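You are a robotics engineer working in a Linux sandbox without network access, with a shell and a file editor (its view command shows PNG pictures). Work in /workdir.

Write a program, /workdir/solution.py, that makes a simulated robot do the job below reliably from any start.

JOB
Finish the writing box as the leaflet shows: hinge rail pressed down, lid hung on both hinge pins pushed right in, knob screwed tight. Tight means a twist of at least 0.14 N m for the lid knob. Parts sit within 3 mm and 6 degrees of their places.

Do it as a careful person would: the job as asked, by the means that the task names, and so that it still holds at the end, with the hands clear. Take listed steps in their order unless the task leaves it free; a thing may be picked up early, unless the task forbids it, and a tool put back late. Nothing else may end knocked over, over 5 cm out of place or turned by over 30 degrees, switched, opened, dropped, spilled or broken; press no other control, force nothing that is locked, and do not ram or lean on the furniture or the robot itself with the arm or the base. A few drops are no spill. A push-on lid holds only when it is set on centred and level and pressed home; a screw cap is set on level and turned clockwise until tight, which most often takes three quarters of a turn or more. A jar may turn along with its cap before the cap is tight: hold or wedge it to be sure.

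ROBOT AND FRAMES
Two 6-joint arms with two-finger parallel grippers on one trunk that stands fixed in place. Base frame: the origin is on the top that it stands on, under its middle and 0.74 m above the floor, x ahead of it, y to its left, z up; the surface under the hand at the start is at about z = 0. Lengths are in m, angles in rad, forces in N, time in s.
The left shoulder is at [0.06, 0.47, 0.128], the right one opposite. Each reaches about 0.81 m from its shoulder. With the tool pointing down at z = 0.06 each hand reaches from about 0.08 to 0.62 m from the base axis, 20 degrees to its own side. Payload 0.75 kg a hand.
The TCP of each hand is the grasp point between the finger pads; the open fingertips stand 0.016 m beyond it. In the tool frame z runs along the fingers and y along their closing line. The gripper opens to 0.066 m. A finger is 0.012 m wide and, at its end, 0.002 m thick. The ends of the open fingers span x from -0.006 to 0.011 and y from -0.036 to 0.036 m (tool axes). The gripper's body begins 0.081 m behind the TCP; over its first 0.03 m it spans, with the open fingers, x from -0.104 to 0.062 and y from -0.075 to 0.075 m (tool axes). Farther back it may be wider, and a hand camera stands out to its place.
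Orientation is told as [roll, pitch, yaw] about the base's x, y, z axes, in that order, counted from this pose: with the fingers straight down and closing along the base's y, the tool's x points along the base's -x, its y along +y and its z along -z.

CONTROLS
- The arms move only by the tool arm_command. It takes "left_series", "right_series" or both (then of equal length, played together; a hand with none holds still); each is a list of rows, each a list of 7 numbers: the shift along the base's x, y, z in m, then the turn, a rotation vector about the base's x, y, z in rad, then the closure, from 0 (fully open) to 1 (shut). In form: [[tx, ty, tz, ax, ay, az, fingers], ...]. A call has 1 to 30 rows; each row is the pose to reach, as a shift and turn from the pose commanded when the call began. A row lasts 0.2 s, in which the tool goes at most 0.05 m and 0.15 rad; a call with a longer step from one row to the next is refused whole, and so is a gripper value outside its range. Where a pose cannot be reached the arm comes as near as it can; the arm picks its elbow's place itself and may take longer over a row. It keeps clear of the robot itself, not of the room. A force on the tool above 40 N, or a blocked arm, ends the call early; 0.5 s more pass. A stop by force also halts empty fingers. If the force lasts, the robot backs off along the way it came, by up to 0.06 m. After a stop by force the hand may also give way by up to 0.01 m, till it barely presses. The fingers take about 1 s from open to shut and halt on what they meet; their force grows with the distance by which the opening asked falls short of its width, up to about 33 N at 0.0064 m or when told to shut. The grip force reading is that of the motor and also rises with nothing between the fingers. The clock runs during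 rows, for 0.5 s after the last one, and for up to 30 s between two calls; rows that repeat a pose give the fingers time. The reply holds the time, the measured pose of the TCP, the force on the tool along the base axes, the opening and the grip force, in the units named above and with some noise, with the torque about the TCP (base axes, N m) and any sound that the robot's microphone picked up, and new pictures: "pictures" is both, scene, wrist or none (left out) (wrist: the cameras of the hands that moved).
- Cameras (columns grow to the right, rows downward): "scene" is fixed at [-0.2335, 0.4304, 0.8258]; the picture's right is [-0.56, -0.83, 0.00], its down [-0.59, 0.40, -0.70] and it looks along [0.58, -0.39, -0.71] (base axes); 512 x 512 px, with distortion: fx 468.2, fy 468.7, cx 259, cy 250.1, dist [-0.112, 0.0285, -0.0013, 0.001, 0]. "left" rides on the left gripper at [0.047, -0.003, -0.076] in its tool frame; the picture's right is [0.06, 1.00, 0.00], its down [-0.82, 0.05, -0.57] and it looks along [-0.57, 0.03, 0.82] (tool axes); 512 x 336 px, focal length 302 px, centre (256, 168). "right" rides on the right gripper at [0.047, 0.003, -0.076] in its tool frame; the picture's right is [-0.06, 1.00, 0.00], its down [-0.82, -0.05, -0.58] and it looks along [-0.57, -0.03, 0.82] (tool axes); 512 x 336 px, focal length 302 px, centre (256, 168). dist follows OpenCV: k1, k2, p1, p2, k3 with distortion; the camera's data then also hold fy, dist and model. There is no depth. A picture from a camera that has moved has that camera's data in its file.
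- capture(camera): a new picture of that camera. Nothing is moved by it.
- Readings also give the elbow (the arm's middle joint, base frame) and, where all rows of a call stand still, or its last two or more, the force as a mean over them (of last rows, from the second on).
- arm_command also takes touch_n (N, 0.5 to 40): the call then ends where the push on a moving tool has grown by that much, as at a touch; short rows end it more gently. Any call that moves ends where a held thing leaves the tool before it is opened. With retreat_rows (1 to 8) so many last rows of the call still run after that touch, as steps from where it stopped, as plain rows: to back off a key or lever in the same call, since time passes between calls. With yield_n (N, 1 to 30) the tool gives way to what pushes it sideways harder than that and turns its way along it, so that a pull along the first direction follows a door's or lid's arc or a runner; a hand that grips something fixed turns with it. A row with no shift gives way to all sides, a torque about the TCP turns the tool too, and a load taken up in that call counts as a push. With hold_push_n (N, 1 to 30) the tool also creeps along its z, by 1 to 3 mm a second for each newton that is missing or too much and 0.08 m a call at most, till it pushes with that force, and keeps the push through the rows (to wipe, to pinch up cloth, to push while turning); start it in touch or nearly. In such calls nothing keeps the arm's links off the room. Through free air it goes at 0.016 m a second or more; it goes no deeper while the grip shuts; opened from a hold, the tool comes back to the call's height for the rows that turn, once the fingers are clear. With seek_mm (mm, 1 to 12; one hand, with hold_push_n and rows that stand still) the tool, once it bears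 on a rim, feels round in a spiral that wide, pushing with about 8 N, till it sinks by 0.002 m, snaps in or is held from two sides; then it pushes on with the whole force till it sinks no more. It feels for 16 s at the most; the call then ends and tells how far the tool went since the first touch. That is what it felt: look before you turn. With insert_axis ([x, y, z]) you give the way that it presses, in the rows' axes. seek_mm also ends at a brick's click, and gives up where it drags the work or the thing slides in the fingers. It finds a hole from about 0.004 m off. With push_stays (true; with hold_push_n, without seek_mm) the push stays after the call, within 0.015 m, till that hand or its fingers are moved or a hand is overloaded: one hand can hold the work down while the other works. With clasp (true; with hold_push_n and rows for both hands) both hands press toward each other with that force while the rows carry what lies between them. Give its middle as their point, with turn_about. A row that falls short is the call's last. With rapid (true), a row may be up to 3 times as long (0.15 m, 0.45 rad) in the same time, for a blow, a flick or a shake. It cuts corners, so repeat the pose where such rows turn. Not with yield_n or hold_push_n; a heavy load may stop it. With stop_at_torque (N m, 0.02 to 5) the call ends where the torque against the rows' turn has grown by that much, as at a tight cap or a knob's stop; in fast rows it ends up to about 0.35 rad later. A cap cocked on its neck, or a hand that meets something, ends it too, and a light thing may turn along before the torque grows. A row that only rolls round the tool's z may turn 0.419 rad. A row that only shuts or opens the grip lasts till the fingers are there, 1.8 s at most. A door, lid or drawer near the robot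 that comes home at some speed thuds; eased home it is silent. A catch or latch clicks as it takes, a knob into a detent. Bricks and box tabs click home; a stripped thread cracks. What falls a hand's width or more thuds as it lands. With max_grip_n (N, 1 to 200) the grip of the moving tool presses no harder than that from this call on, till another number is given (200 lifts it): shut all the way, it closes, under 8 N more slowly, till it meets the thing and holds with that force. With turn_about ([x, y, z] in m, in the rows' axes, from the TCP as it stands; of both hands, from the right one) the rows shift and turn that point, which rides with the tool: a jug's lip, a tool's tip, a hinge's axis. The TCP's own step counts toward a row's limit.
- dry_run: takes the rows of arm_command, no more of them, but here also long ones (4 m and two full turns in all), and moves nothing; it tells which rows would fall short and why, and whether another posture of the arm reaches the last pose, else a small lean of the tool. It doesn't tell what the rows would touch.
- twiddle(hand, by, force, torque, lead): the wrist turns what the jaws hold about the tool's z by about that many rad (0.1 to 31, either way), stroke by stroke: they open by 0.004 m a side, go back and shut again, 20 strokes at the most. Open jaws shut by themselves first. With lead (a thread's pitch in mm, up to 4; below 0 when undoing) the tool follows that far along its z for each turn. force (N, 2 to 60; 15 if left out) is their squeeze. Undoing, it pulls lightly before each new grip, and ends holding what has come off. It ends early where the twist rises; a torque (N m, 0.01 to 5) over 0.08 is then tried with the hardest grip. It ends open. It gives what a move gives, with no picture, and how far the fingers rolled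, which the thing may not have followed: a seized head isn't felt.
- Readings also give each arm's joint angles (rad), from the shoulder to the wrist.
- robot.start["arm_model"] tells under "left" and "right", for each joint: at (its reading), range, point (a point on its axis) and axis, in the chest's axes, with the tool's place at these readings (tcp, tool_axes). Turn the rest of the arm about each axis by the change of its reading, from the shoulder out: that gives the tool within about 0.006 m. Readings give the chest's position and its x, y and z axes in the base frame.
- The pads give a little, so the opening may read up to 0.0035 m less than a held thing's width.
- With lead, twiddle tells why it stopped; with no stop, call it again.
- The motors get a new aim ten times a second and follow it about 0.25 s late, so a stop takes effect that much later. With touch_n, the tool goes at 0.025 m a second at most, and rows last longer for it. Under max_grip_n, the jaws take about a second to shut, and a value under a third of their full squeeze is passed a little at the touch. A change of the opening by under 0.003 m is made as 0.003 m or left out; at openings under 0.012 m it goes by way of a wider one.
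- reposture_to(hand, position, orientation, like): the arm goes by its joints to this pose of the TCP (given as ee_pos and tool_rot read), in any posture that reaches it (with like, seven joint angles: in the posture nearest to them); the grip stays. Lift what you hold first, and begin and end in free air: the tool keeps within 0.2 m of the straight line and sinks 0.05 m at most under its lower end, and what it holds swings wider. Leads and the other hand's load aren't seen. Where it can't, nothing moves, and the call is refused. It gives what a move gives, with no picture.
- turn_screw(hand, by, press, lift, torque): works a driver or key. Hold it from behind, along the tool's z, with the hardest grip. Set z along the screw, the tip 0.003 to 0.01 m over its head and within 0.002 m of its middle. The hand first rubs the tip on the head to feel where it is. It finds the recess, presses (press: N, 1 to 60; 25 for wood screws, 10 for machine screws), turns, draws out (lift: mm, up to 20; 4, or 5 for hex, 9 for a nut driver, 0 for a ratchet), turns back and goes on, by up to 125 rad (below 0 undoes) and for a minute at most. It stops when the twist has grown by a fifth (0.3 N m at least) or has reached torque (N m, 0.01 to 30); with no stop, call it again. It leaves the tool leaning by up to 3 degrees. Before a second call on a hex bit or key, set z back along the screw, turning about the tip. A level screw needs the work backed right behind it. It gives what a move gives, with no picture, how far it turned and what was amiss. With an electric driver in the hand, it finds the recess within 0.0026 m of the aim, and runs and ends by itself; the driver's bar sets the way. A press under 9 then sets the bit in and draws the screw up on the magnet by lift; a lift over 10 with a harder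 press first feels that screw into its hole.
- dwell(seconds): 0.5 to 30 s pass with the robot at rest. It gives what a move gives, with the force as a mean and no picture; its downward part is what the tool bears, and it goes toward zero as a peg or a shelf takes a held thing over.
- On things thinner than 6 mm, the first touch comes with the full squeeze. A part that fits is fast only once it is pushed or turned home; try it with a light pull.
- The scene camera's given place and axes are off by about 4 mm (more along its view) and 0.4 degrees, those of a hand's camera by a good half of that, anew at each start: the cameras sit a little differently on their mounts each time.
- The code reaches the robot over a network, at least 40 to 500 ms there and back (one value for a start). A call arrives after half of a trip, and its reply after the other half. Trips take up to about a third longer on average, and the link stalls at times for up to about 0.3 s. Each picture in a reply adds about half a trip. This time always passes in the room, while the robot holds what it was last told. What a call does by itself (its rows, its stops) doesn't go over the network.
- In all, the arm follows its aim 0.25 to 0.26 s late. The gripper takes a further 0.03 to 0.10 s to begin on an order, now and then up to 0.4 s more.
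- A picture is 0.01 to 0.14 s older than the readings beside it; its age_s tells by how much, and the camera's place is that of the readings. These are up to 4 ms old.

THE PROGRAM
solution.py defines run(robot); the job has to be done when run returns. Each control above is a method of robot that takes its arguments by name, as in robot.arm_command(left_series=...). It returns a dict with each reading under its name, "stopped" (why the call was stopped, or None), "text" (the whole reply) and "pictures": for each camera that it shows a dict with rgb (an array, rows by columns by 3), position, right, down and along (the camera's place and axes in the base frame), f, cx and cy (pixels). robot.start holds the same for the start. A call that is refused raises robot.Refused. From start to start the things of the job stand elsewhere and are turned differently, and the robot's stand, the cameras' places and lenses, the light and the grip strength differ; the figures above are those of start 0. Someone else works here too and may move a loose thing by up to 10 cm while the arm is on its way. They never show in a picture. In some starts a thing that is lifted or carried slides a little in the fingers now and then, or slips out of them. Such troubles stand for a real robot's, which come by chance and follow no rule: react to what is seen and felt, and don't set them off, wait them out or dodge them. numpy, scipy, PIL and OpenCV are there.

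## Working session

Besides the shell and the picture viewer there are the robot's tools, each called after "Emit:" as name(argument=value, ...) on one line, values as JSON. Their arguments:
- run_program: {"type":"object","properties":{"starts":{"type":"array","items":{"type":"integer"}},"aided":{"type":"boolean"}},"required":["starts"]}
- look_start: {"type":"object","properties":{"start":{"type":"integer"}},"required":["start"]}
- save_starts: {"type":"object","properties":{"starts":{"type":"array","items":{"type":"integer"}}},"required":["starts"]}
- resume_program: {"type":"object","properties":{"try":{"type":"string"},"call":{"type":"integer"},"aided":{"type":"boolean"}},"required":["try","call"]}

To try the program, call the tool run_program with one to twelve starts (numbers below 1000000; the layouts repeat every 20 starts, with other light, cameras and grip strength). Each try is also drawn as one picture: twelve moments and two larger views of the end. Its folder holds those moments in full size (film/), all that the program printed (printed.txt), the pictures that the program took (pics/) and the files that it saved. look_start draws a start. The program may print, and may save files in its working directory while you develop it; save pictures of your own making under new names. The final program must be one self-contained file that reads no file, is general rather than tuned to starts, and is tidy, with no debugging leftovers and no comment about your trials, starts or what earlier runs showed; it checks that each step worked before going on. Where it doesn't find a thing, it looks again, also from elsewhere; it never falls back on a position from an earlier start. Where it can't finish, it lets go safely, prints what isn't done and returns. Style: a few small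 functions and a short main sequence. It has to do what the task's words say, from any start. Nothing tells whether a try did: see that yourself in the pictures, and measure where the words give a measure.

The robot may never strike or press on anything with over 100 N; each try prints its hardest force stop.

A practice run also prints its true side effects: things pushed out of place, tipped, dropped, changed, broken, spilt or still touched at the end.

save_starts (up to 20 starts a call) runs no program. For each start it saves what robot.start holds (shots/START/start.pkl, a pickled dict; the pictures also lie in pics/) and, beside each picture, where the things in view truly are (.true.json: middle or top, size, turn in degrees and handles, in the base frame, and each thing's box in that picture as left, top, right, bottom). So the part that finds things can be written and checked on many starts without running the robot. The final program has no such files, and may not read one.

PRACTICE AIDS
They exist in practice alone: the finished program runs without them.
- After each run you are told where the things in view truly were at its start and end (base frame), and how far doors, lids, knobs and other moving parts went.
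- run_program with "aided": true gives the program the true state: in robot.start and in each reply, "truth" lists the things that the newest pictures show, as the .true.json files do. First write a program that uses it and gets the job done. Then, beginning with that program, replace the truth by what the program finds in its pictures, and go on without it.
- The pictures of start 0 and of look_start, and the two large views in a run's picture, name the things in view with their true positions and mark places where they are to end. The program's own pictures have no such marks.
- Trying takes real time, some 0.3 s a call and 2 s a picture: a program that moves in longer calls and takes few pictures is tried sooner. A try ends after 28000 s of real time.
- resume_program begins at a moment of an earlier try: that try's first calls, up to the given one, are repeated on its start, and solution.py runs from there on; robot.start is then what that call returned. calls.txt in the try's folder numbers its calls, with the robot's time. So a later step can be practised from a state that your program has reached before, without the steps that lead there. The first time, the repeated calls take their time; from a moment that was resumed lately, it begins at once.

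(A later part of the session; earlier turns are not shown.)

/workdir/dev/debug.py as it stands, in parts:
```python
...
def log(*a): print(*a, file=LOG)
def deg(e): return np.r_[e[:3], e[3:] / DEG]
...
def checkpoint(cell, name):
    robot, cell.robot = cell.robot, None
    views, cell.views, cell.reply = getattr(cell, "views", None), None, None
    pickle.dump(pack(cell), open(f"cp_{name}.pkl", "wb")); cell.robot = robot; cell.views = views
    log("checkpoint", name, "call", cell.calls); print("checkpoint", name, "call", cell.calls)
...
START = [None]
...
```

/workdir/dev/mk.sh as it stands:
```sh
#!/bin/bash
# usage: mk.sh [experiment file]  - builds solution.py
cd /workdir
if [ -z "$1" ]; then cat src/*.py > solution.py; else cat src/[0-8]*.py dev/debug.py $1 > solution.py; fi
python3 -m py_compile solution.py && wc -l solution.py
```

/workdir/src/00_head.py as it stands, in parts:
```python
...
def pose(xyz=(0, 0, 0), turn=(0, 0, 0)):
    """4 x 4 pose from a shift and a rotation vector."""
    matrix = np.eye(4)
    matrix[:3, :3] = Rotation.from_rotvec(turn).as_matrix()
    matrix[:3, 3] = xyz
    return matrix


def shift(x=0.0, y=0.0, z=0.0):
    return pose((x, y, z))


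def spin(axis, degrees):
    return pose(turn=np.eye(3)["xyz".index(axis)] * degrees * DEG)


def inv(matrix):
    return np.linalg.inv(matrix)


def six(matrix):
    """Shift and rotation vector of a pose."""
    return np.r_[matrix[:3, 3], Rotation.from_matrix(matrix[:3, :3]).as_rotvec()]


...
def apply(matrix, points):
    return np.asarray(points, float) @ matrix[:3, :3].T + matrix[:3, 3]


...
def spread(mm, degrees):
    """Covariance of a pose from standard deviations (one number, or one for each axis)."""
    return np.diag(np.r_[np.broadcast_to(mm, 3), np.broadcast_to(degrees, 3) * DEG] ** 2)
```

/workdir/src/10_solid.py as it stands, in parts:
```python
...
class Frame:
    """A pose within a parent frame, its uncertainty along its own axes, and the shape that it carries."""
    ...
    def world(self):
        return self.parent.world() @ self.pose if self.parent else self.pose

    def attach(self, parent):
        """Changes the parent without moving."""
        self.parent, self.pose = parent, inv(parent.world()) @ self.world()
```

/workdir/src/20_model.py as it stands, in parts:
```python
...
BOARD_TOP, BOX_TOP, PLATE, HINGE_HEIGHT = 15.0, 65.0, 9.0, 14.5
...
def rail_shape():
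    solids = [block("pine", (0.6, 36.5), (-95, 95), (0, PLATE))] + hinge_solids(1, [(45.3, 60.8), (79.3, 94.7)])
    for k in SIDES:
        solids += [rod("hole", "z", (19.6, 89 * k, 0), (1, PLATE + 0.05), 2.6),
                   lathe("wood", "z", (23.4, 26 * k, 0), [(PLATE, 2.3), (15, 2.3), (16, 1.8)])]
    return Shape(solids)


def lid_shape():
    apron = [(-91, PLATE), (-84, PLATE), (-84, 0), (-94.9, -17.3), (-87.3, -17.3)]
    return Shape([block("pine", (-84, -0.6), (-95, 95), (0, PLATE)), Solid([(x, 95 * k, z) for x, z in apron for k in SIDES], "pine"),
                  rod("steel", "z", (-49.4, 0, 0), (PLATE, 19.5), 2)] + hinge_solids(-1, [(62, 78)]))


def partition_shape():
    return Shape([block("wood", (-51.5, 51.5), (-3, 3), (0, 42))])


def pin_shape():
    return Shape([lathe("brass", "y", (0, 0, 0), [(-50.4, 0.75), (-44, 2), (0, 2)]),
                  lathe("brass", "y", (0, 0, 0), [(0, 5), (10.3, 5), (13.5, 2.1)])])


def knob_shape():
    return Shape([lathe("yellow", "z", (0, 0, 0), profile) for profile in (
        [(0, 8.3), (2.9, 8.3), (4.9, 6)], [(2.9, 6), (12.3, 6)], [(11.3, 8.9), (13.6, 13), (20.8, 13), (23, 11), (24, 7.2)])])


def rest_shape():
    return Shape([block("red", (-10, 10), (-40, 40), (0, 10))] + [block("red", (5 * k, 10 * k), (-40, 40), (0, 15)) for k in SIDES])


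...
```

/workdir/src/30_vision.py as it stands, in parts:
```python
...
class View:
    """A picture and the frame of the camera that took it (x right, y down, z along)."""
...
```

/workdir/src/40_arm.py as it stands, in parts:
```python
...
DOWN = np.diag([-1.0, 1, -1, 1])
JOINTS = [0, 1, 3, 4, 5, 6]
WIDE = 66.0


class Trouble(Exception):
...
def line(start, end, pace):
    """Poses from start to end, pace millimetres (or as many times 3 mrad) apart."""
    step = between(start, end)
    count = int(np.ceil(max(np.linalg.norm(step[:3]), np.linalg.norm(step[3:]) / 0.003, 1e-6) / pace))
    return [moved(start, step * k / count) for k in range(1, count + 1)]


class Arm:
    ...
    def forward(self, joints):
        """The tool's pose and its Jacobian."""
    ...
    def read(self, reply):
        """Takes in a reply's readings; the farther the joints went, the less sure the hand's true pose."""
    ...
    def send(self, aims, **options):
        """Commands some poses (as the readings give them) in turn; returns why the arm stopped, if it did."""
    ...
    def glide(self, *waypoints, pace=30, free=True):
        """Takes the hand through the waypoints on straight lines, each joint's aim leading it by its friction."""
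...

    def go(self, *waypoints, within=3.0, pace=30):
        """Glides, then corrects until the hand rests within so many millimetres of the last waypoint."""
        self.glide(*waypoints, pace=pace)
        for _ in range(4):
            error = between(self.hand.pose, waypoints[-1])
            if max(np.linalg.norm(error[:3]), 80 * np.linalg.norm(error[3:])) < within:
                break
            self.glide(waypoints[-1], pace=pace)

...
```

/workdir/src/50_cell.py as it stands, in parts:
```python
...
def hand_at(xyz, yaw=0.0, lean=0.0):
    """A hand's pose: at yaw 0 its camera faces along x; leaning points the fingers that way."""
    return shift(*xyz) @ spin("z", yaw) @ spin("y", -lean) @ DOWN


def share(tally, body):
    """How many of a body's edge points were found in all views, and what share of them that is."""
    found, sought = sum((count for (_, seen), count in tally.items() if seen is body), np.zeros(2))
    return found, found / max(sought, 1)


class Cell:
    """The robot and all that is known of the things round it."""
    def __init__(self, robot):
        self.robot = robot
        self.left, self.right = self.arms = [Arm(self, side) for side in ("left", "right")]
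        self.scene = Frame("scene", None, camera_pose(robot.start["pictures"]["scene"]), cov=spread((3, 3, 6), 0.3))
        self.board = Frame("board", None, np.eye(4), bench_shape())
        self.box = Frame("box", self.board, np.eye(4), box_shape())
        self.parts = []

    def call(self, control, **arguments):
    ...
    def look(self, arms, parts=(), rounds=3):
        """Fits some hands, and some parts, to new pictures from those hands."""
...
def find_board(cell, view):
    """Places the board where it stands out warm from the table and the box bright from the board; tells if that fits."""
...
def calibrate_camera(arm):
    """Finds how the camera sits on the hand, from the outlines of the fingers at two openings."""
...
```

```bash
cd /workdir; cat runs/012_start1/log.txt | cut -c1-220 | sed -n '1,12p;37,84p'
```

```text
0 0 [ 0.3  0.1 -3.6  4.8  1.4  1.9] [-0.2  5.6  4.2 -1.4 -5.2  1.7] [ 6.3  2.9 14.  -7.1 -5.2  6.9  3.8 13.2  6.3  4.3  1.   4. ]
0 1 [ 1.  -0.8  0.6 -2.1 -1.7 -0.8] [-1.   1.9 -4.5 -0.2  0.  -1.8] [ 6.3  3.5 12.5 -7.2 -5.2  6.3  3.8 13.5  5.2  4.3  1.   3.8]
0 2 [-0.1  0.2  0.7 -0.2  0.3  1.1] [-0.3 -1.2 -0.5  0.3  1.7  0.8] [ 6.2  3.2 12.4 -7.2 -5.2  6.6  3.9 13.4  5.3  4.3  1.   3.6]
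0 3 [-0.3  0.9 -0.2  4.8 -0.6 -3.1] [ 0.8 -0.3  1.1 -3.1  3.1 -1.5] [ 6.2  3.1 12.6 -7.2 -4.2  6.3  3.9 13.5  5.2  4.3  1.5  3.4]
0 4 [ 0.5 -0.2 -0.1 -4.2  3.3  4.2] [-3.2  0.2  0.4  5.1 -2.5 -0.1] [ 5.1  3.1 12.7 -5.5 -4.9  6.3  3.4 13.5  5.3  4.   1.2  3.4]
0 5 [ 0.   0.3 -0.1  4.9 -4.6 -3.1] [ 2.6  0.4 -0.4 -6.6  1.6  0.8] [ 5.9  3.1 12.7 -8.1 -4.4  6.3  3.  13.5  5.3  2.3  1.   3.4]
1 0 [-0.1 -0.1 -1.6  4.1  4.1 -0.9] [-0.3  5.  -1.6  1.5  2.3 -1.5] [ 5.8  5.6 12.  -7.4 -3.3  5.5  3.  12.9  5.1  2.5  1.   3.6]
1 1 [ 0.3 -0.2 -1.   2.2  1.  -0.9] [-0.2  3.4 -1.5 -0.2  0.5 -1.1] [ 5.8  6.9 11.4 -7.5 -3.1  5.2  3.  13.4  5.3  2.5  1.1  3.6]
1 2 [-0.4  1.   1.2 -1.8  0.9  3.1] [-1.1 -4.8  2.9  1.8  0.8  1.7] [ 5.8  5.5 12.3 -7.5 -2.9  5.7  3.  12.9  5.1  2.5  1.1  3.6]
1 3 [-0.   0.4  0.5 -1.8  1.  -2.9] [-1.2 -2.   1.3  1.7 -0.3 -4.4] [ 5.3  4.9 12.6 -6.9 -3.   4.2  3.1 13.2  5.2  2.5  1.1  2.8]
1 4 [ 0.4 -0.  -0.1  0.3 -4.   1.1] [ 1.  -0.3  0.8 -3.7 -2.2  2.7] [ 5.6  4.8 12.8 -8.  -3.   4.9  3.  13.2  5.3  2.4  1.1  2.6]
1 5 [-0.1 -0.4  0.1 -3.8  0.9 -2.9] [-0.5 -0.8  0.9  2.7 -2.9 -3.8] [ 5.5  4.8 13.  -7.  -3.9  3.8  2.9 13.2  5.3  1.9  1.4  2.2]
6 0 [ 0.4 -0.4 -0.4  1.   0.  -0.5] [-0.2  2.7 -2.5 -0.4  0.6 -0.6] [ 4.9  5.1 14.7 -7.2 -5.   3.2  3.  13.8  6.6  2.1  1.5  2.4]
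6 1 [ 0.2 -0.2 -0.2  2.   1.  -0.4] [-0.2  2.6 -3.  -0.   2.6 -0.7] [ 4.9  6.  13.6 -7.2 -4.   3.   3.  13.9  6.7  2.1  1.6  2.4]
6 2 [ 0.5 -0.4  0.1 -2.1 -1.9 -0.6] [-0.3  0.2 -0.4 -0.7 -2.6 -0.7] [ 4.9  6.1 13.5 -7.2 -4.8  2.8  3.  13.9  6.7  2.1  1.5  2.4]
6 3 [-0.1  0.7  0.1  2.  -0.   1.6] [-0.1 -1.   1.3 -1.   1.5  1.5] [ 4.9  6.1 13.5 -7.6 -4.3  3.2  3.  13.9  6.7  2.3  1.3  2.4]
6 4 [-0.1  0.7  0.3  2.  -0.   1.6] [-0.1 -1.1  0.8 -1.   2.2  1.5] [ 4.9  5.7 13.7 -7.9 -3.8  3.6  3.  14.1  6.8  2.3  1.4  2.6]
6 5 [ 0.2  0.2  0.5 -0.   0.   1.5] [-0.6 -0.5 -0.9  0.   1.4  0.8] [ 4.9  5.6 13.5 -7.9 -3.5  3.8  3.  14.1  6.8  2.3  1.5  2.7]
7 0 [ 0.4 -1.3 -0.4 -1.8  1.6  2.3] [-0.3  4.3 -4.9  2.3 -0.1  1.6] [ 4.7  7.3 11.5 -7.  -3.6  4.4  2.9 13.9  6.5  2.2  1.5  2.8]
7 1 [ 0.3  0.5  0.3 -0.9 -3.4  3.2] [ 0.1 -2.7  3.  -2.6 -2.8  3.8] [ 4.7  6.3 12.6 -7.9 -3.6  5.7  2.9 13.6  6.1  1.9  1.5  3. ]
7 2 [ 0.1  0.7  0.7  1.1 -3.5  3.2] [ 0.7 -2.7  1.6 -3.6  0.3  4.6] [ 4.7  5.6 13.  -8.9 -3.5  6.9  2.9 13.8  6.3  2.2  1.5  3.2]
7 3 [ 0.3  0.3  0.6  1.1 -3.5  3.2] [ 0.8 -1.1 -0.3 -3.6  0.7  4.7] [ 5.   5.3 12.9 -9.7 -3.5  8.   3.  13.9  6.3  2.4  1.5  3.3]
7 4 [-0.1 -0.1 -0.3  1.2  0.5 -0.8] [ 0.5  1.3 -0.8 -0.2  0.8 -0.2] [ 5.2  5.6 12.9 -9.8 -3.2  7.9  3.  13.8  6.3  2.4  1.6  3.3]
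7 5 [-0.1 -0.5  0.2 -5.8  0.6  3.3] [-0.7 -1.9  2.2  3.5 -5.   1.9] [ 5.   5.1 13.6 -9.8 -4.6  7.9  3.  13.6  6.1  2.4  1.2  3.3]
8 0 [ 0.7 -1.8 -0.1 -4.  -2.9  1.6] [ 1.1  3.  -4.1 -0.3 -4.   2.7] [ 5.5  6.5 11.7 -9.9 -6.5  9.3  3.  13.8  6.3  2.4  1.   3.4]
8 1 [-0.5  0.3  0.5 -1.   0.1 -0.4] [ 0.5 -2.5  1.9  0.6 -0.1 -0.1] [ 5.7  5.6 12.3 -9.9 -6.5  9.2  3.  13.7  6.2  2.4  1.1  3.4]
8 2 [-0.6  1.3  0.7  3.1  2.  -2.6] [-0.3 -2.7  1.3  0.   5.2 -2.7] [ 5.6  4.8 12.8 -9.9 -6.5  9.2  3.  14.   6.4  2.4  1.1  3.4]
8 3 [-0.7 -0.2 -0.4  1.2  6.  -2.5] [-0.3  2.4 -2.1  4.6  4.1 -3.5] [ 5.6  5.4 12.2 -9.9 -5.2  7.9  3.  13.8  6.2  2.4  1.3  3.9]
8 4 [-0.2 -0.5  0.4 -1.9  1.1 -0.4] [ 0.2  0.1 -1.6  2.   0.4 -0.5] [ 5.6  5.5 11.8 -9.2 -5.1  7.8  3.  13.8  6.3  2.5  1.4  3.9]
8 5 [-0.3 -0.4  0.4 -1.9  1.1 -0.4] [ 0.3 -0.4 -0.9  2.   0.2 -0.5] [ 5.6  5.5 11.6 -8.7 -5.1  7.6  3.  13.8  6.4  2.6  1.4  4. ]
9 0 [-0.9  0.1 -0.5  6.5  1.9 -5.1] [ 2.5  2.8 -2.4 -1.5  6.1 -2.7] [ 7.   7.  10.3 -9.5 -1.7  6.2  2.7 13.7  6.2  2.6  1.   4.1]
9 1 [-0.4 -0.3 -0.7 -1.5  1.  -1.5] [ 0.5  0.   2.4  1.6 -3.3 -1.1] [ 7.2  7.  11.2 -8.8 -3.   5.8  2.8 13.7  6.   2.4  1.   4.1]
9 2 [ 0.3 -0.2  0.6 -2.5 -0.   5.4] [-0.8 -0.5 -1.2  1.1 -0.3  4.5] [ 7.   7.  10.9 -8.5 -3.1  7.2  2.7 13.7  5.9  2.5  1.   4. ]
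9 3 [ 0.6  0.2 -1.2  2.5  0.9 -1.3] [-1.2  2.8 -0.  -0.4 -0.2 -2.4] [ 6.6  7.9 10.9 -8.6 -3.1  6.4  2.9 13.4  5.9  2.4  1.   3.7]
9 4 [ 0.1 -0.3 -0.9 -1.5  3.  -3.5] [-1.3  1.6  0.7  3.5 -2.3 -5.3] [ 6.3  8.4 10.9 -8.6 -3.1  5.1  3.  13.6  5.9  2.4  1.   4. ]
9 5 [ 0.4 -0.4  0.8 -6.5 -2.   3.2] [-0.9 -2.9  1.7  1.4 -5.4  2.3] [ 6.1  7.6 11.4 -8.2 -4.9  5.6  3.1 13.4  6.   2.5  1.3  3.9]
10 0 [ 0.9 -0.2  0.5 -2.6 -0.5  2.9] [-1.9 -0.  -1.4  0.9 -1.1  0.7] [ 5.   7.6 10.6 -7.7 -5.5  6.   2.9 13.4  6.1  2.4  1.3  3.9]
10 1 [-0.1  1.3 -1.1  2.4  2.4 -0.2] [-1.7 -0.9  5.2  0.9 -0.9 -2.1] [ 4.4  7.6 12.5 -7.3 -5.9  5.2  3.1 13.4  5.9  2.5  1.4  3.8]
10 2 [0.3 0.8 0.1 1.4 0.4 2.8] [-1.3 -1.   1.2 -0.4  1.1  1.6] [ 4.   7.2 13.  -7.5 -5.6  5.8  3.2 13.5  6.1  2.5  1.3  3.6]
10 3 [ 0.1 -0.3  0.9  1.4  0.4  1.8] [ 0.4  1.1 -4.6 -0.5  4.8  2.5] [ 4.1  7.5 11.7 -7.5 -4.2  6.4  3.2 13.4  5.7  2.5  1.8  3.8]
10 4 [-0.  -0.3  0.9 -4.7 -2.5  1.9] [ 0.3 -3.3  2.   0.3 -4.   2. ] [ 4.1  6.5 12.2 -7.4 -5.2  7.   3.2 13.1  5.5  2.5  1.5  3.9]
10 5 [-0.4  0.2 -0.4  2.4  3.4 -2.2] [-0.2  1.5 -0.7  1.7  3.1 -2.7] [ 4.1  6.9 12.  -7.4 -4.4  6.3  3.2 13.   5.5  2.5  1.2  3.8]
11 0 [-0.7  0.1  0.1  0.1 -0.  -0.3] [ 1.3 -1.5  2.  -0.1 -0.4  0.9] [ 4.7  6.2 12.9 -7.4 -4.5  6.7  3.3 13.1  5.6  2.5  1.2  3.8]
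11 1 [-0.6  0.2  0.2  0.1 -0.  -2.3] [ 1.  -1.7  1.8 -0.1 -0.  -1.4] [ 5.   5.7 13.5 -7.4 -4.5  6.2  3.3 13.1  5.6  2.5  1.2  3.8]
11 2 [-0.4  0.3  0.2  1.1 -0.1  1.6] [ 0.6 -1.1  1.  -0.6  0.9  2.4] [ 5.2  5.4 13.7 -7.4 -4.5  7.   3.4 13.2  5.7  2.5  1.2  3.5]
11 3 [ 0.4 -0.7  0.8 -2.9 -2.   1.8] [ 0.1 -0.3 -2.3 -0.1 -1.   1.9] [ 5.2  5.3 13.2 -7.4 -4.9  7.5  3.4 13.2  5.6  2.5  1.1  3.6]
11 4 [-0.7  0.9 -1.1  2.1  2.9 -5.4] [-0.3 -0.6  4.8  1.2 -0.6 -6. ] [ 5.2  5.3 14.6 -7.4 -5.1  6.   3.4 13.2  5.   2.5  1.2  3.3]
11 5 [-0.3  0.1  0.2  1.1  0.9  1.6] [ 0.3 -0.1 -0.5  0.3  2.   1.9] [ 5.2  5.3 14.5 -7.3 -4.6  6.5  3.4 13.2  5.   2.5  1.1  3.1]
edge [-0.4 -0.1  1.3  0.8 -0.6 -0.7]
edge [ 0.2  0.4  1.7  0.7  0.6 -0.1]
edge [ 0.2 -0.1  3.4  0.7 -0.6 -0.3]
edge [0.3 1.1 2.5 0.7 1.3 0.8]
edge [0.7 1.8 2.8 0.7 0.2 1.1]
edge [ 1.3  2.7  2.3 -0.3  1.6  1.8]
edge [ 1.4  2.4  3.4 -0.2  0.7  1.9]
edge [0.2 3.3 1.8 1.3 2.5 0.3]
edge [0.4 3.6 2.2 1.  2.7 1.6]
edge [0.5 3.2 3.  1.  2.1 1.7]
edge [0.5 3.4 3.5 1.  1.5 1.6]
edge [0.6 2.5 5.9 1.  0.1 1.6]
```

```bash
cd /workdir; python3 - <<'EOF'
s=open('src/40_arm.py').read()
a=s.index("    def go(self"); 
s=s[:a]+'''    def go(self, *waypoints, within=3.0, pace=30, points=((0, 0, 0), (60, 0, 0), (0, 60, 0))):
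        """Glides, then corrects until some points of the hand rest within so many millimetres of their goal."""
        self.glide(*waypoints, pace=pace)
        for attempt in range(12):
            errors = (apply(self.hand.pose, points) - apply(waypoints[-1], points)) * (1, 1, 0.7)
            if np.linalg.norm(errors, axis=1).max() < within * (1 + attempt / 15):
                break
            self.glide(waypoints[-1], pace=pace)

    def push(self, force, point=(0, 0, 0), rows=4):
        """Leans on what the hand touches, with a force (N, base axes) at one of its points."""
        placed, jacobian = self.forward(self.joints + self.bias)
        bend = jacobian.T @ np.r_[force, np.cross(placed[:3, :3] @ point, force)] / STIFFNESS
        sag, play = self.drag.T
        aim = self.forward(self.joints + bend + np.clip(bend / 0.002, -1, 1) * play - sag)[0]
        return self.send(line(self.aim, aim, 4) + [aim] * rows)

    def relax(self):
        """Stops leaning on anything."""
        self.send(line(self.aim, self.forward(self.joints - self.drag[:, 0])[0], 8))

    def grip(self, opening, **options):
        self.closure = 1 - opening / WIDE
        self.send([self.aim] * 3, **options)
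'''
s=s.replace("WIDE = 66.0\n","WIDE = 66.0\nSTIFFNESS = np.array([110, 330, 330, 50, 130, 30]) * 1000.0  # N mm for each rad\n")
open('src/40_arm.py','w').write(s)
s=open('src/50_cell.py').read()
s=s.replace('''        self.parts = []
''','''        self.partition = Frame("partition", self.board, shift(-65, 290, 18), partition_shape())
        self.rail = Frame("hinge rail", self.board, shift(66.2, -250, 27.2), rail_shape())
        self.lid = Frame("lid", self.board, shift(-2, -250, 35.2), lid_shape())
        self.pins = [Frame("left pin", self.board, shift(30.2, 218, 33.2), pin_shape()),
                     Frame("right pin", self.board, shift(90.2, 170.5, 33.2) @ spin("z", 180), pin_shape())]
        self.knob = Frame("knob", self.board, shift(-45, 190, BOARD_TOP), knob_shape())
        self.rest = Frame("pen rest", self.board, shift(90, 302.3, 23), rest_shape())
        self.all_parts = [self.partition, self.rail, self.lid, *self.pins, self.knob, self.rest]
        self.parts = [part for part in self.all_parts if part not in (self.lid, self.knob)]
''')
s=s.replace('''def share(''','''def eye_at(target, yaw, dip, distance):
    """The pose of a hand whose camera looks at a point, dip degrees downward."""
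    return hand_at(target, yaw, 55 - dip) @ shift(0.57 * distance - 47, 0, 76 - 0.82 * distance)


def share(''')
open('src/50_cell.py','w').write(s)
EOF
cat > dev/common.py <<'EOF'
def truth_parts(cell, robot):
    T = {t["name"]: t for t in robot.start["truth"]}
    o = np.array(T["box partition"]["centre"]) * 1000 - [-65, 290, 39]
    if "box lid" in T:
        t = T["box lid"]; cell.lid.pose = shift(*(np.array(t["centre"]) * 1000 - o)) @ spin("z", t["yaw"] + 90) @ shift(45, 0, -1.7); cell.parts.append(cell.lid)
    if "lid knob" in T:
        t = T["lid knob"]; cell.knob.pose = shift(*(np.array(t["centre"]) * 1000 - o - [0, 0, 12])); cell.parts.append(cell.knob)
def begin(robot):
    START[0] = robot.start
    cell = Cell(robot)
    find_board(cell, View(cell.scene, robot.start["pictures"]["scene"])); truth_parts(cell, robot)
    B = cell.board.pose
    for arm, k in zip(cell.arms, (1, -1)):
        arm.go(B @ hand_at((-100, 220 * k, 230), -25 * k, -10), pace=45, within=10)
        m = arm.camera.pose
        cell.look([arm], rounds=4)
        calibrate_camera(arm); log("mount", deg(six(inv(m) @ arm.camera.pose)), deg(np.sqrt(np.diag(arm.camera.cov))))
        arm.hand.cov = spread(3, 1)
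        cell.look([arm])
    return cell
def state(cell, arm, tag, part=None):
    B = inv(cell.board.pose)
    log(tag, "hand", deg(six(B @ arm.hand.pose @ DOWN)), "F", arm.force, "open", round(arm.opening, 1), *(("part", deg(six(B @ part.world()))) if part else ()))
def pick(cell, arm, part, grasp, opening=WIDE, heights=(60, 25)):
    for h in heights:
        arm.go(shift(z=h) @ part.world() @ grasp)
        part.cov = spread(3, 2); cell.look([arm], [part])
    if opening < WIDE: arm.grip(opening)
    arm.go(part.world() @ grasp, within=1.2, pace=12); state(cell, arm, "at grasp")
    arm.grip(0); state(cell, arm, "gripped")
    part.attach(arm.hand); log("in hand", deg(six(inv(part.pose) @ inv(grasp))))
def align(cell, arm, part, target, others, within=0.4, tries=3, points=((0, 0, 0),)):
    for i in range(tries):
        arm.go(cell.board.pose @ target @ inv(part.pose), within=within if i else 2, pace=15, points=apply(part.pose, points))
        part.cov = spread(1, 1); cell.look([arm] + others, [part])
        err = apply(inv(cell.board.pose) @ part.world(), points) - apply(target, points); log("align err", err.ravel())
        if np.abs(err[:, :2]).max() < within: break
EOF
cat > dev/e3.py <<'EOF'
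def run(robot):
    cell = begin(robot); B = cell.board.pose; L, R = cell.arms; P = cell.partition
    R.go(B @ eye_at((-45, 30, 65), 90, 30, 260), pace=45); cell.look([R])
    pick(cell, L, P, hand_at((-25, 0, 34)), 30)
    L.glide(shift(z=70) @ L.hand.pose, pace=15); state(cell, L, "lifted")
    seat = shift(-45, 30, 22); ends = ((-51, 0, 0), (51, 0, 0))
    align(cell, L, P, shift(z=60) @ seat, [R], 2, 1, ends)
    align(cell, L, P, shift(z=46) @ seat, [R], 0.35, 4, ends)
    checkpoint(cell, "p")
    for z in (42, 39, 35, 28, 20, 12, 5, 0, -3, -6):
        T = B @ shift(z=z) @ seat @ inv(P.pose)
        L.glide(T, pace=3, free=False); state(cell, L, f"z {z}", P)
        if L.hand.pose[2, 3] - T[2, 3] > 4: break
    P.cov = spread(1, 1); cell.look([L, R], [P])
    L.push((0, 0, -20)); state(cell, L, "push", P); L.relax(); state(cell, L, "relax", P)
    L.grip(30); P.attach(cell.board); L.go(shift(z=60) @ L.hand.pose); L.grip(WIDE)
    P.cov = spread(3, 2); cell.look([L, R], [P])
    checkpoint(cell, "p_done")
EOF
sed -i 's#dev/debug.py \$1#dev/debug.py dev/common.py $1#' dev/mk.sh; dev/mk.sh dev/e3.py
```

```text
827 solution.py
```

Emit:
run_program(starts=[1], aided=true)

```text
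start 1: the program ran to its end; ended at 127 s after 74 calls; force stops 0; side effects: none; picture: runs/013_start1/film.png
truly, at the start (base frame, m): box partition middle [0.255, 0.3, 0.039], turned -90.0 degrees; box lid middle [0.274, -0.24, 0.037], turned -90.0 degrees; pen rest middle [0.41, 0.312, 0.031], turned -90.0 degrees; hinge pin middle [0.35, 0.209, 0.033], turned 0.0 degrees; hinge pin middle [0.41, 0.199, 0.033], turned 180.0 degrees; hinge rail middle [0.402, -0.24, 0.037], turned -90.0 degrees; lid knob middle [0.273, 0.261, 0.027], turned -175.0 degrees
truly, at the end (base frame, m): box partition middle [0.275, 0.04, 0.042], turned -90.0 degrees; box lid middle [0.274, -0.24, 0.037], turned -90.0 degrees; pen rest middle [0.41, 0.312, 0.031], turned -90.0 degrees; hinge pin middle [0.35, 0.209, 0.033], turned 0.0 degrees; hinge pin middle [0.41, 0.199, 0.033], turned 180.0 degrees; hinge rail middle [0.402, -0.24, 0.037], turned -90.0 degrees; lid knob middle [0.273, 0.261, 0.027], turned -175.0 degrees; plywood writing box middle [0.275, 0.01, 0.044], turned -90.0 degrees; hinged box board middle [0.32, 0.01, 0.018], turned -90.0 degrees; writing box leaflet middle [0.608, -0.032, 0.133], turned -90.0 degrees
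checkpoint p call 55
checkpoint p_done call 74
```

```bash
cd /workdir; cat runs/013_start1/log.txt | cut -c1-220 | tail -n +11
```

```text
look 5 call 19 t 0.7
    right moved [-4.14  2.12  0.65  0.15  0.82  0.19] sd [0.06 0.1  0.11 0.04 0.02 0.02] board:245/270 box:491/644 partition:46/48 left pin:16/18 right pin:12/12 pen rest:40/46 knob:16/22
look 6 call 21 t 0.6
    left moved [ 0.26 -0.62 -0.09 -0.04  0.09  0.01] sd [0.07 0.1  0.18 0.05 0.05 0.03] board:496/523 partition:111/148 left pin:20/30 right pin:24/30 pen rest:141/184 knob:30/55
    partition moved [-0.43 -0.91 -0.1  -0.82 -2.2   0.47] sd [1.1  0.83 1.32 1.14 1.12 0.16] at [-65.43 289.09  17.9   -0.82  -2.2    0.47]
look 7 call 23 t 0.7
    left moved [-0.08  0.08  0.29  0.04  0.05 -0.09] sd [0.05 0.06 0.13 0.04 0.04 0.02] board:462/506 partition:117/157 left pin:29/35 right pin:27/33 pen rest:169/222 knob:30/69
    partition moved [-0.36  1.44 -0.56  1.24 -0.91 -0.74] sd [0.69 0.27 0.76 0.37 0.64 0.11] at [-65.78 290.52  17.31   0.44  -3.12  -0.24]
at grasp hand [-92.67 290.62  51.28   0.44  -3.28   0.14] F [ 0.1  0.  -1. ] open 30.0
gripped hand [-92.75 290.22  51.29   0.32  -3.17  -0.03] F [ 0.43 -0.4   0.91] open 4.8
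in hand [-0.05 -0.12  1.42 -0.11 -0.05  0.21]
lifted hand [-92.98 289.95 121.26   0.14  -2.99  -0.25] F [ 0.2 -0.6 -0.2] open 4.8
look 8 call 33 t 1.7
    left moved [-0.46 -0.56  1.09 -0.19 -0.17  0.13] sd [0.07 0.18 0.11 0.11 0.06 0.05] board:15/15 box:154/160 partition:89/156
    right moved [ 0.09 -0.05 -0.22 -0.04 -0.02  0.02] sd [0.07 0.11 0.11 0.04 0.04 0.03] board:144/170 box:397/520 partition:50/100 right pin:9/11 pen rest:35/40
    partition moved [-1.29  0.1  -1.24  0.04  1.86  0.1 ] sd [0.21 0.18 0.19 0.26 0.18 0.09] at [-45.63  29.59  80.56  -0.27   1.58   0.17]
align err [-0.61 -0.56 -0.03 -0.65 -0.25 -2.85]
look 9 call 36 t 1.6
    left moved [ 0.18  0.27 -0.25 -0.03 -0.01 -0.05] sd [0.06 0.13 0.17 0.15 0.06 0.06] board:15/15 box:139/149 partition:92/156
    right moved [ 0.09 -0.05 -0.01  0.03  0.01  0.01] sd [0.06 0.09 0.1  0.03 0.02 0.02] board:195/221 box:393/504 partition:43/93 right pin:9/11 pen rest:41/45 knob:6/9
    partition moved [ 1.03 -0.64 -0.42 -0.9   1.01  0.22] sd [0.19 0.14 0.19 0.22 0.17 0.08] at [-43.73  29.93  68.05  -1.03   0.94   0.21]
align err [ 1.28 -0.25  0.89  1.26  0.12 -0.78]
look 10 call 41 t 1.5
    left moved [-0.02  0.19  0.11 -0.09  0.03 -0.02] sd [0.06 0.14 0.16 0.15 0.06 0.05] board:15/15 box:155/173 partition:99/145
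    right moved [ 0.06  0.02  0.04 -0.04 -0.02  0.01] sd [0.06 0.09 0.11 0.04 0.03 0.03] board:194/220 box:384/500 partition:42/94 right pin:9/11 pen rest:41/45 knob:5/9
    partition moved [ 1.38 -0.49 -0.48 -0.69  0.35  0.11] sd [0.15 0.14 0.16 0.21 0.13 0.07] at [-43.66  29.66  67.62  -0.79   0.31   0.17]
align err [ 1.34 -0.49 -0.1   1.34 -0.19 -0.66]
look 11 call 46 t 1.5
    left moved [ 0.09  0.05  0.2  -0.14 -0.05  0.02] sd [0.06 0.14 0.16 0.14 0.06 0.05] board:15/15 box:170/198 partition:89/132
    right moved [-0.09 -0.08 -0.02  0.01 -0.02  0.01] sd [0.06 0.1  0.11 0.04 0.03 0.03] board:201/227 box:383/502 partition:49/93 right pin:9/11 pen rest:41/45 knob:5/9
    partition moved [ 0.16  0.27 -0.18  0.29 -0.09 -0.11] sd [0.14 0.2  0.16 0.3  0.13 0.07] at [-44.44  30.28  68.03   0.05  -0.11  -0.  ]
align err [ 0.56  0.29 -0.07  0.56  0.28  0.12]
look 12 call 55 t 1.6
    left moved [-0.08 -0.45  0.04 -0.09 -0.02 -0.03] sd [0.05 0.16 0.17 0.15 0.06 0.05] board:15/15 box:177/229 partition:105/155
    right moved [ 0.03 -0.05 -0.17 -0.05  0.06 -0.04] sd [0.06 0.1  0.11 0.04 0.03 0.03] board:199/223 box:383/502 partition:44/93 right pin:9/11 pen rest:41/45 knob:4/9
    partition moved [-0.08 -0.05  0.08  0.    0.05  0.07] sd [0.14 0.14 0.15 0.21 0.13 0.07] at [-45.49  29.43  68.19  -0.16   0.1    0.03]
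align err [-0.49 -0.59  0.28 -0.49 -0.54  0.1 ]
checkpoint p call 55
z 42 hand [-73.74  29.97 101.36   1.04  -3.26  -0.16] F [-0.3  1.4 -1.1] open 4.8 part [-45.42  29.88  65.14  -0.1   -0.02   0.04]
z 39 hand [-73.74  29.67  98.67   1.03  -3.22  -0.5 ] F [-1.   0.9 -1.7] open 4.8 part [-45.45  29.41  62.43  -0.1    0.03  -0.29]
z 35 hand [-72.73  29.58  94.07   1.04  -3.44  -0.14] F [-0.5  1.5 -1.3] open 4.8 part [-44.31  29.49  57.94  -0.1   -0.19   0.06]
z 28 hand [-72.82  30.08  86.88   1.04  -3.33  -0.24] F [-0.6  2.4 -2.3] open 4.8 part [-44.46  29.95  50.69  -0.1   -0.08  -0.03]
z 20 hand [-73.21  30.28  78.7    0.93  -3.33  -0.22] F [-0.3  1.8 -1. ] open 4.8 part [-44.85  30.09  42.52  -0.21  -0.09  -0.02]
z 12 hand [-72.91  29.59  72.31   0.93  -3.56  -0.15] F [0.6 0.2 0.7] open 4.8 part [-44.41  29.43  36.24  -0.21  -0.31   0.05]
z 5 hand [-72.98  29.69  65.84   0.7   -3.45  -0.08] F [ 0.6 -2.3  0.7] open 4.8 part [-44.55  29.41  29.72  -0.44  -0.2    0.12]
z 0 hand [-73.08  29.99  60.33   0.93  -3.46  -0.29] F [ 0.5 -0.5 -0.2] open 4.8 part [-44.65  29.76  24.21  -0.21  -0.21  -0.09]
z -3 hand [-73.17  29.99  56.05   0.82  -3.45  -0.17] F [ 0.6  1.3 -2.1] open 4.8 part [-44.73  29.75  19.92  -0.32  -0.21   0.03]
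z -6 hand [-72.86  29.29  56.17   0.64  -3.4   -0.17] F [ 0.6 -0.9  1.7] open 4.8 part [-44.45  28.93  20.02  -0.49  -0.15   0.02]
look 13 call 67 t 2.0
    left moved [-0.15  0.39 -0.64  0.5   0.04  0.03] sd [0.04 0.04 0.08 0.11 0.04 0.04] board:14/15 box:218/368 partition:71/93
    right moved [-0.36  0.79 -0.08 -0.02 -0.04 -0.05] sd [0.07 0.11 0.12 0.04 0.03 0.03] board:192/218 box:439/565 partition:53/65 left pin:18/19 right pin:10/12 pen rest:40/46
    partition moved [ 0.02 -0.56  2.19 -0.81  0.06  0.03] sd [1.   0.47 0.24 0.63 0.46 0.13] at [-44.61  29.08  21.55  -0.81  -0.05   0.08]
push hand [-73.21  29.97  53.41   1.32  -3.3   -0.04] F [-0.11  0.21 17.61] open 4.8 part [-44.85  29.55  19.4   -0.64   0.01   0.21]
relax hand [-73.31  29.87  53.41   1.32  -3.3   -0.04] F [ 1.3 -2.9  4.5] open 4.8 part [-44.95  29.45  19.4   -0.64   0.01   0.21]
look 14 call 74 t 1.6
    left moved [ 0.05  0.43  0.16 -0.19 -0.05 -0.1 ] sd [0.06 0.12 0.14 0.08 0.05 0.04] board:104/104 box:352/408 partition:66/67 right pin:5/5
    right moved [ 0.1  -0.25 -0.03  0.01 -0.02  0.02] sd [0.06 0.1  0.12 0.04 0.03 0.02] board:226/251 box:465/601 partition:72/74 left pin:18/19 right pin:10/12 pen rest:41/45 knob:11/22
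    partition moved [-0.    0.23  1.6   0.24  0.07  0.18] sd [3.   1.14 0.18 1.55 0.34 0.15] at [-44.95  29.8   21.1   -0.4    0.08   0.39]
checkpoint p_done call 74
```

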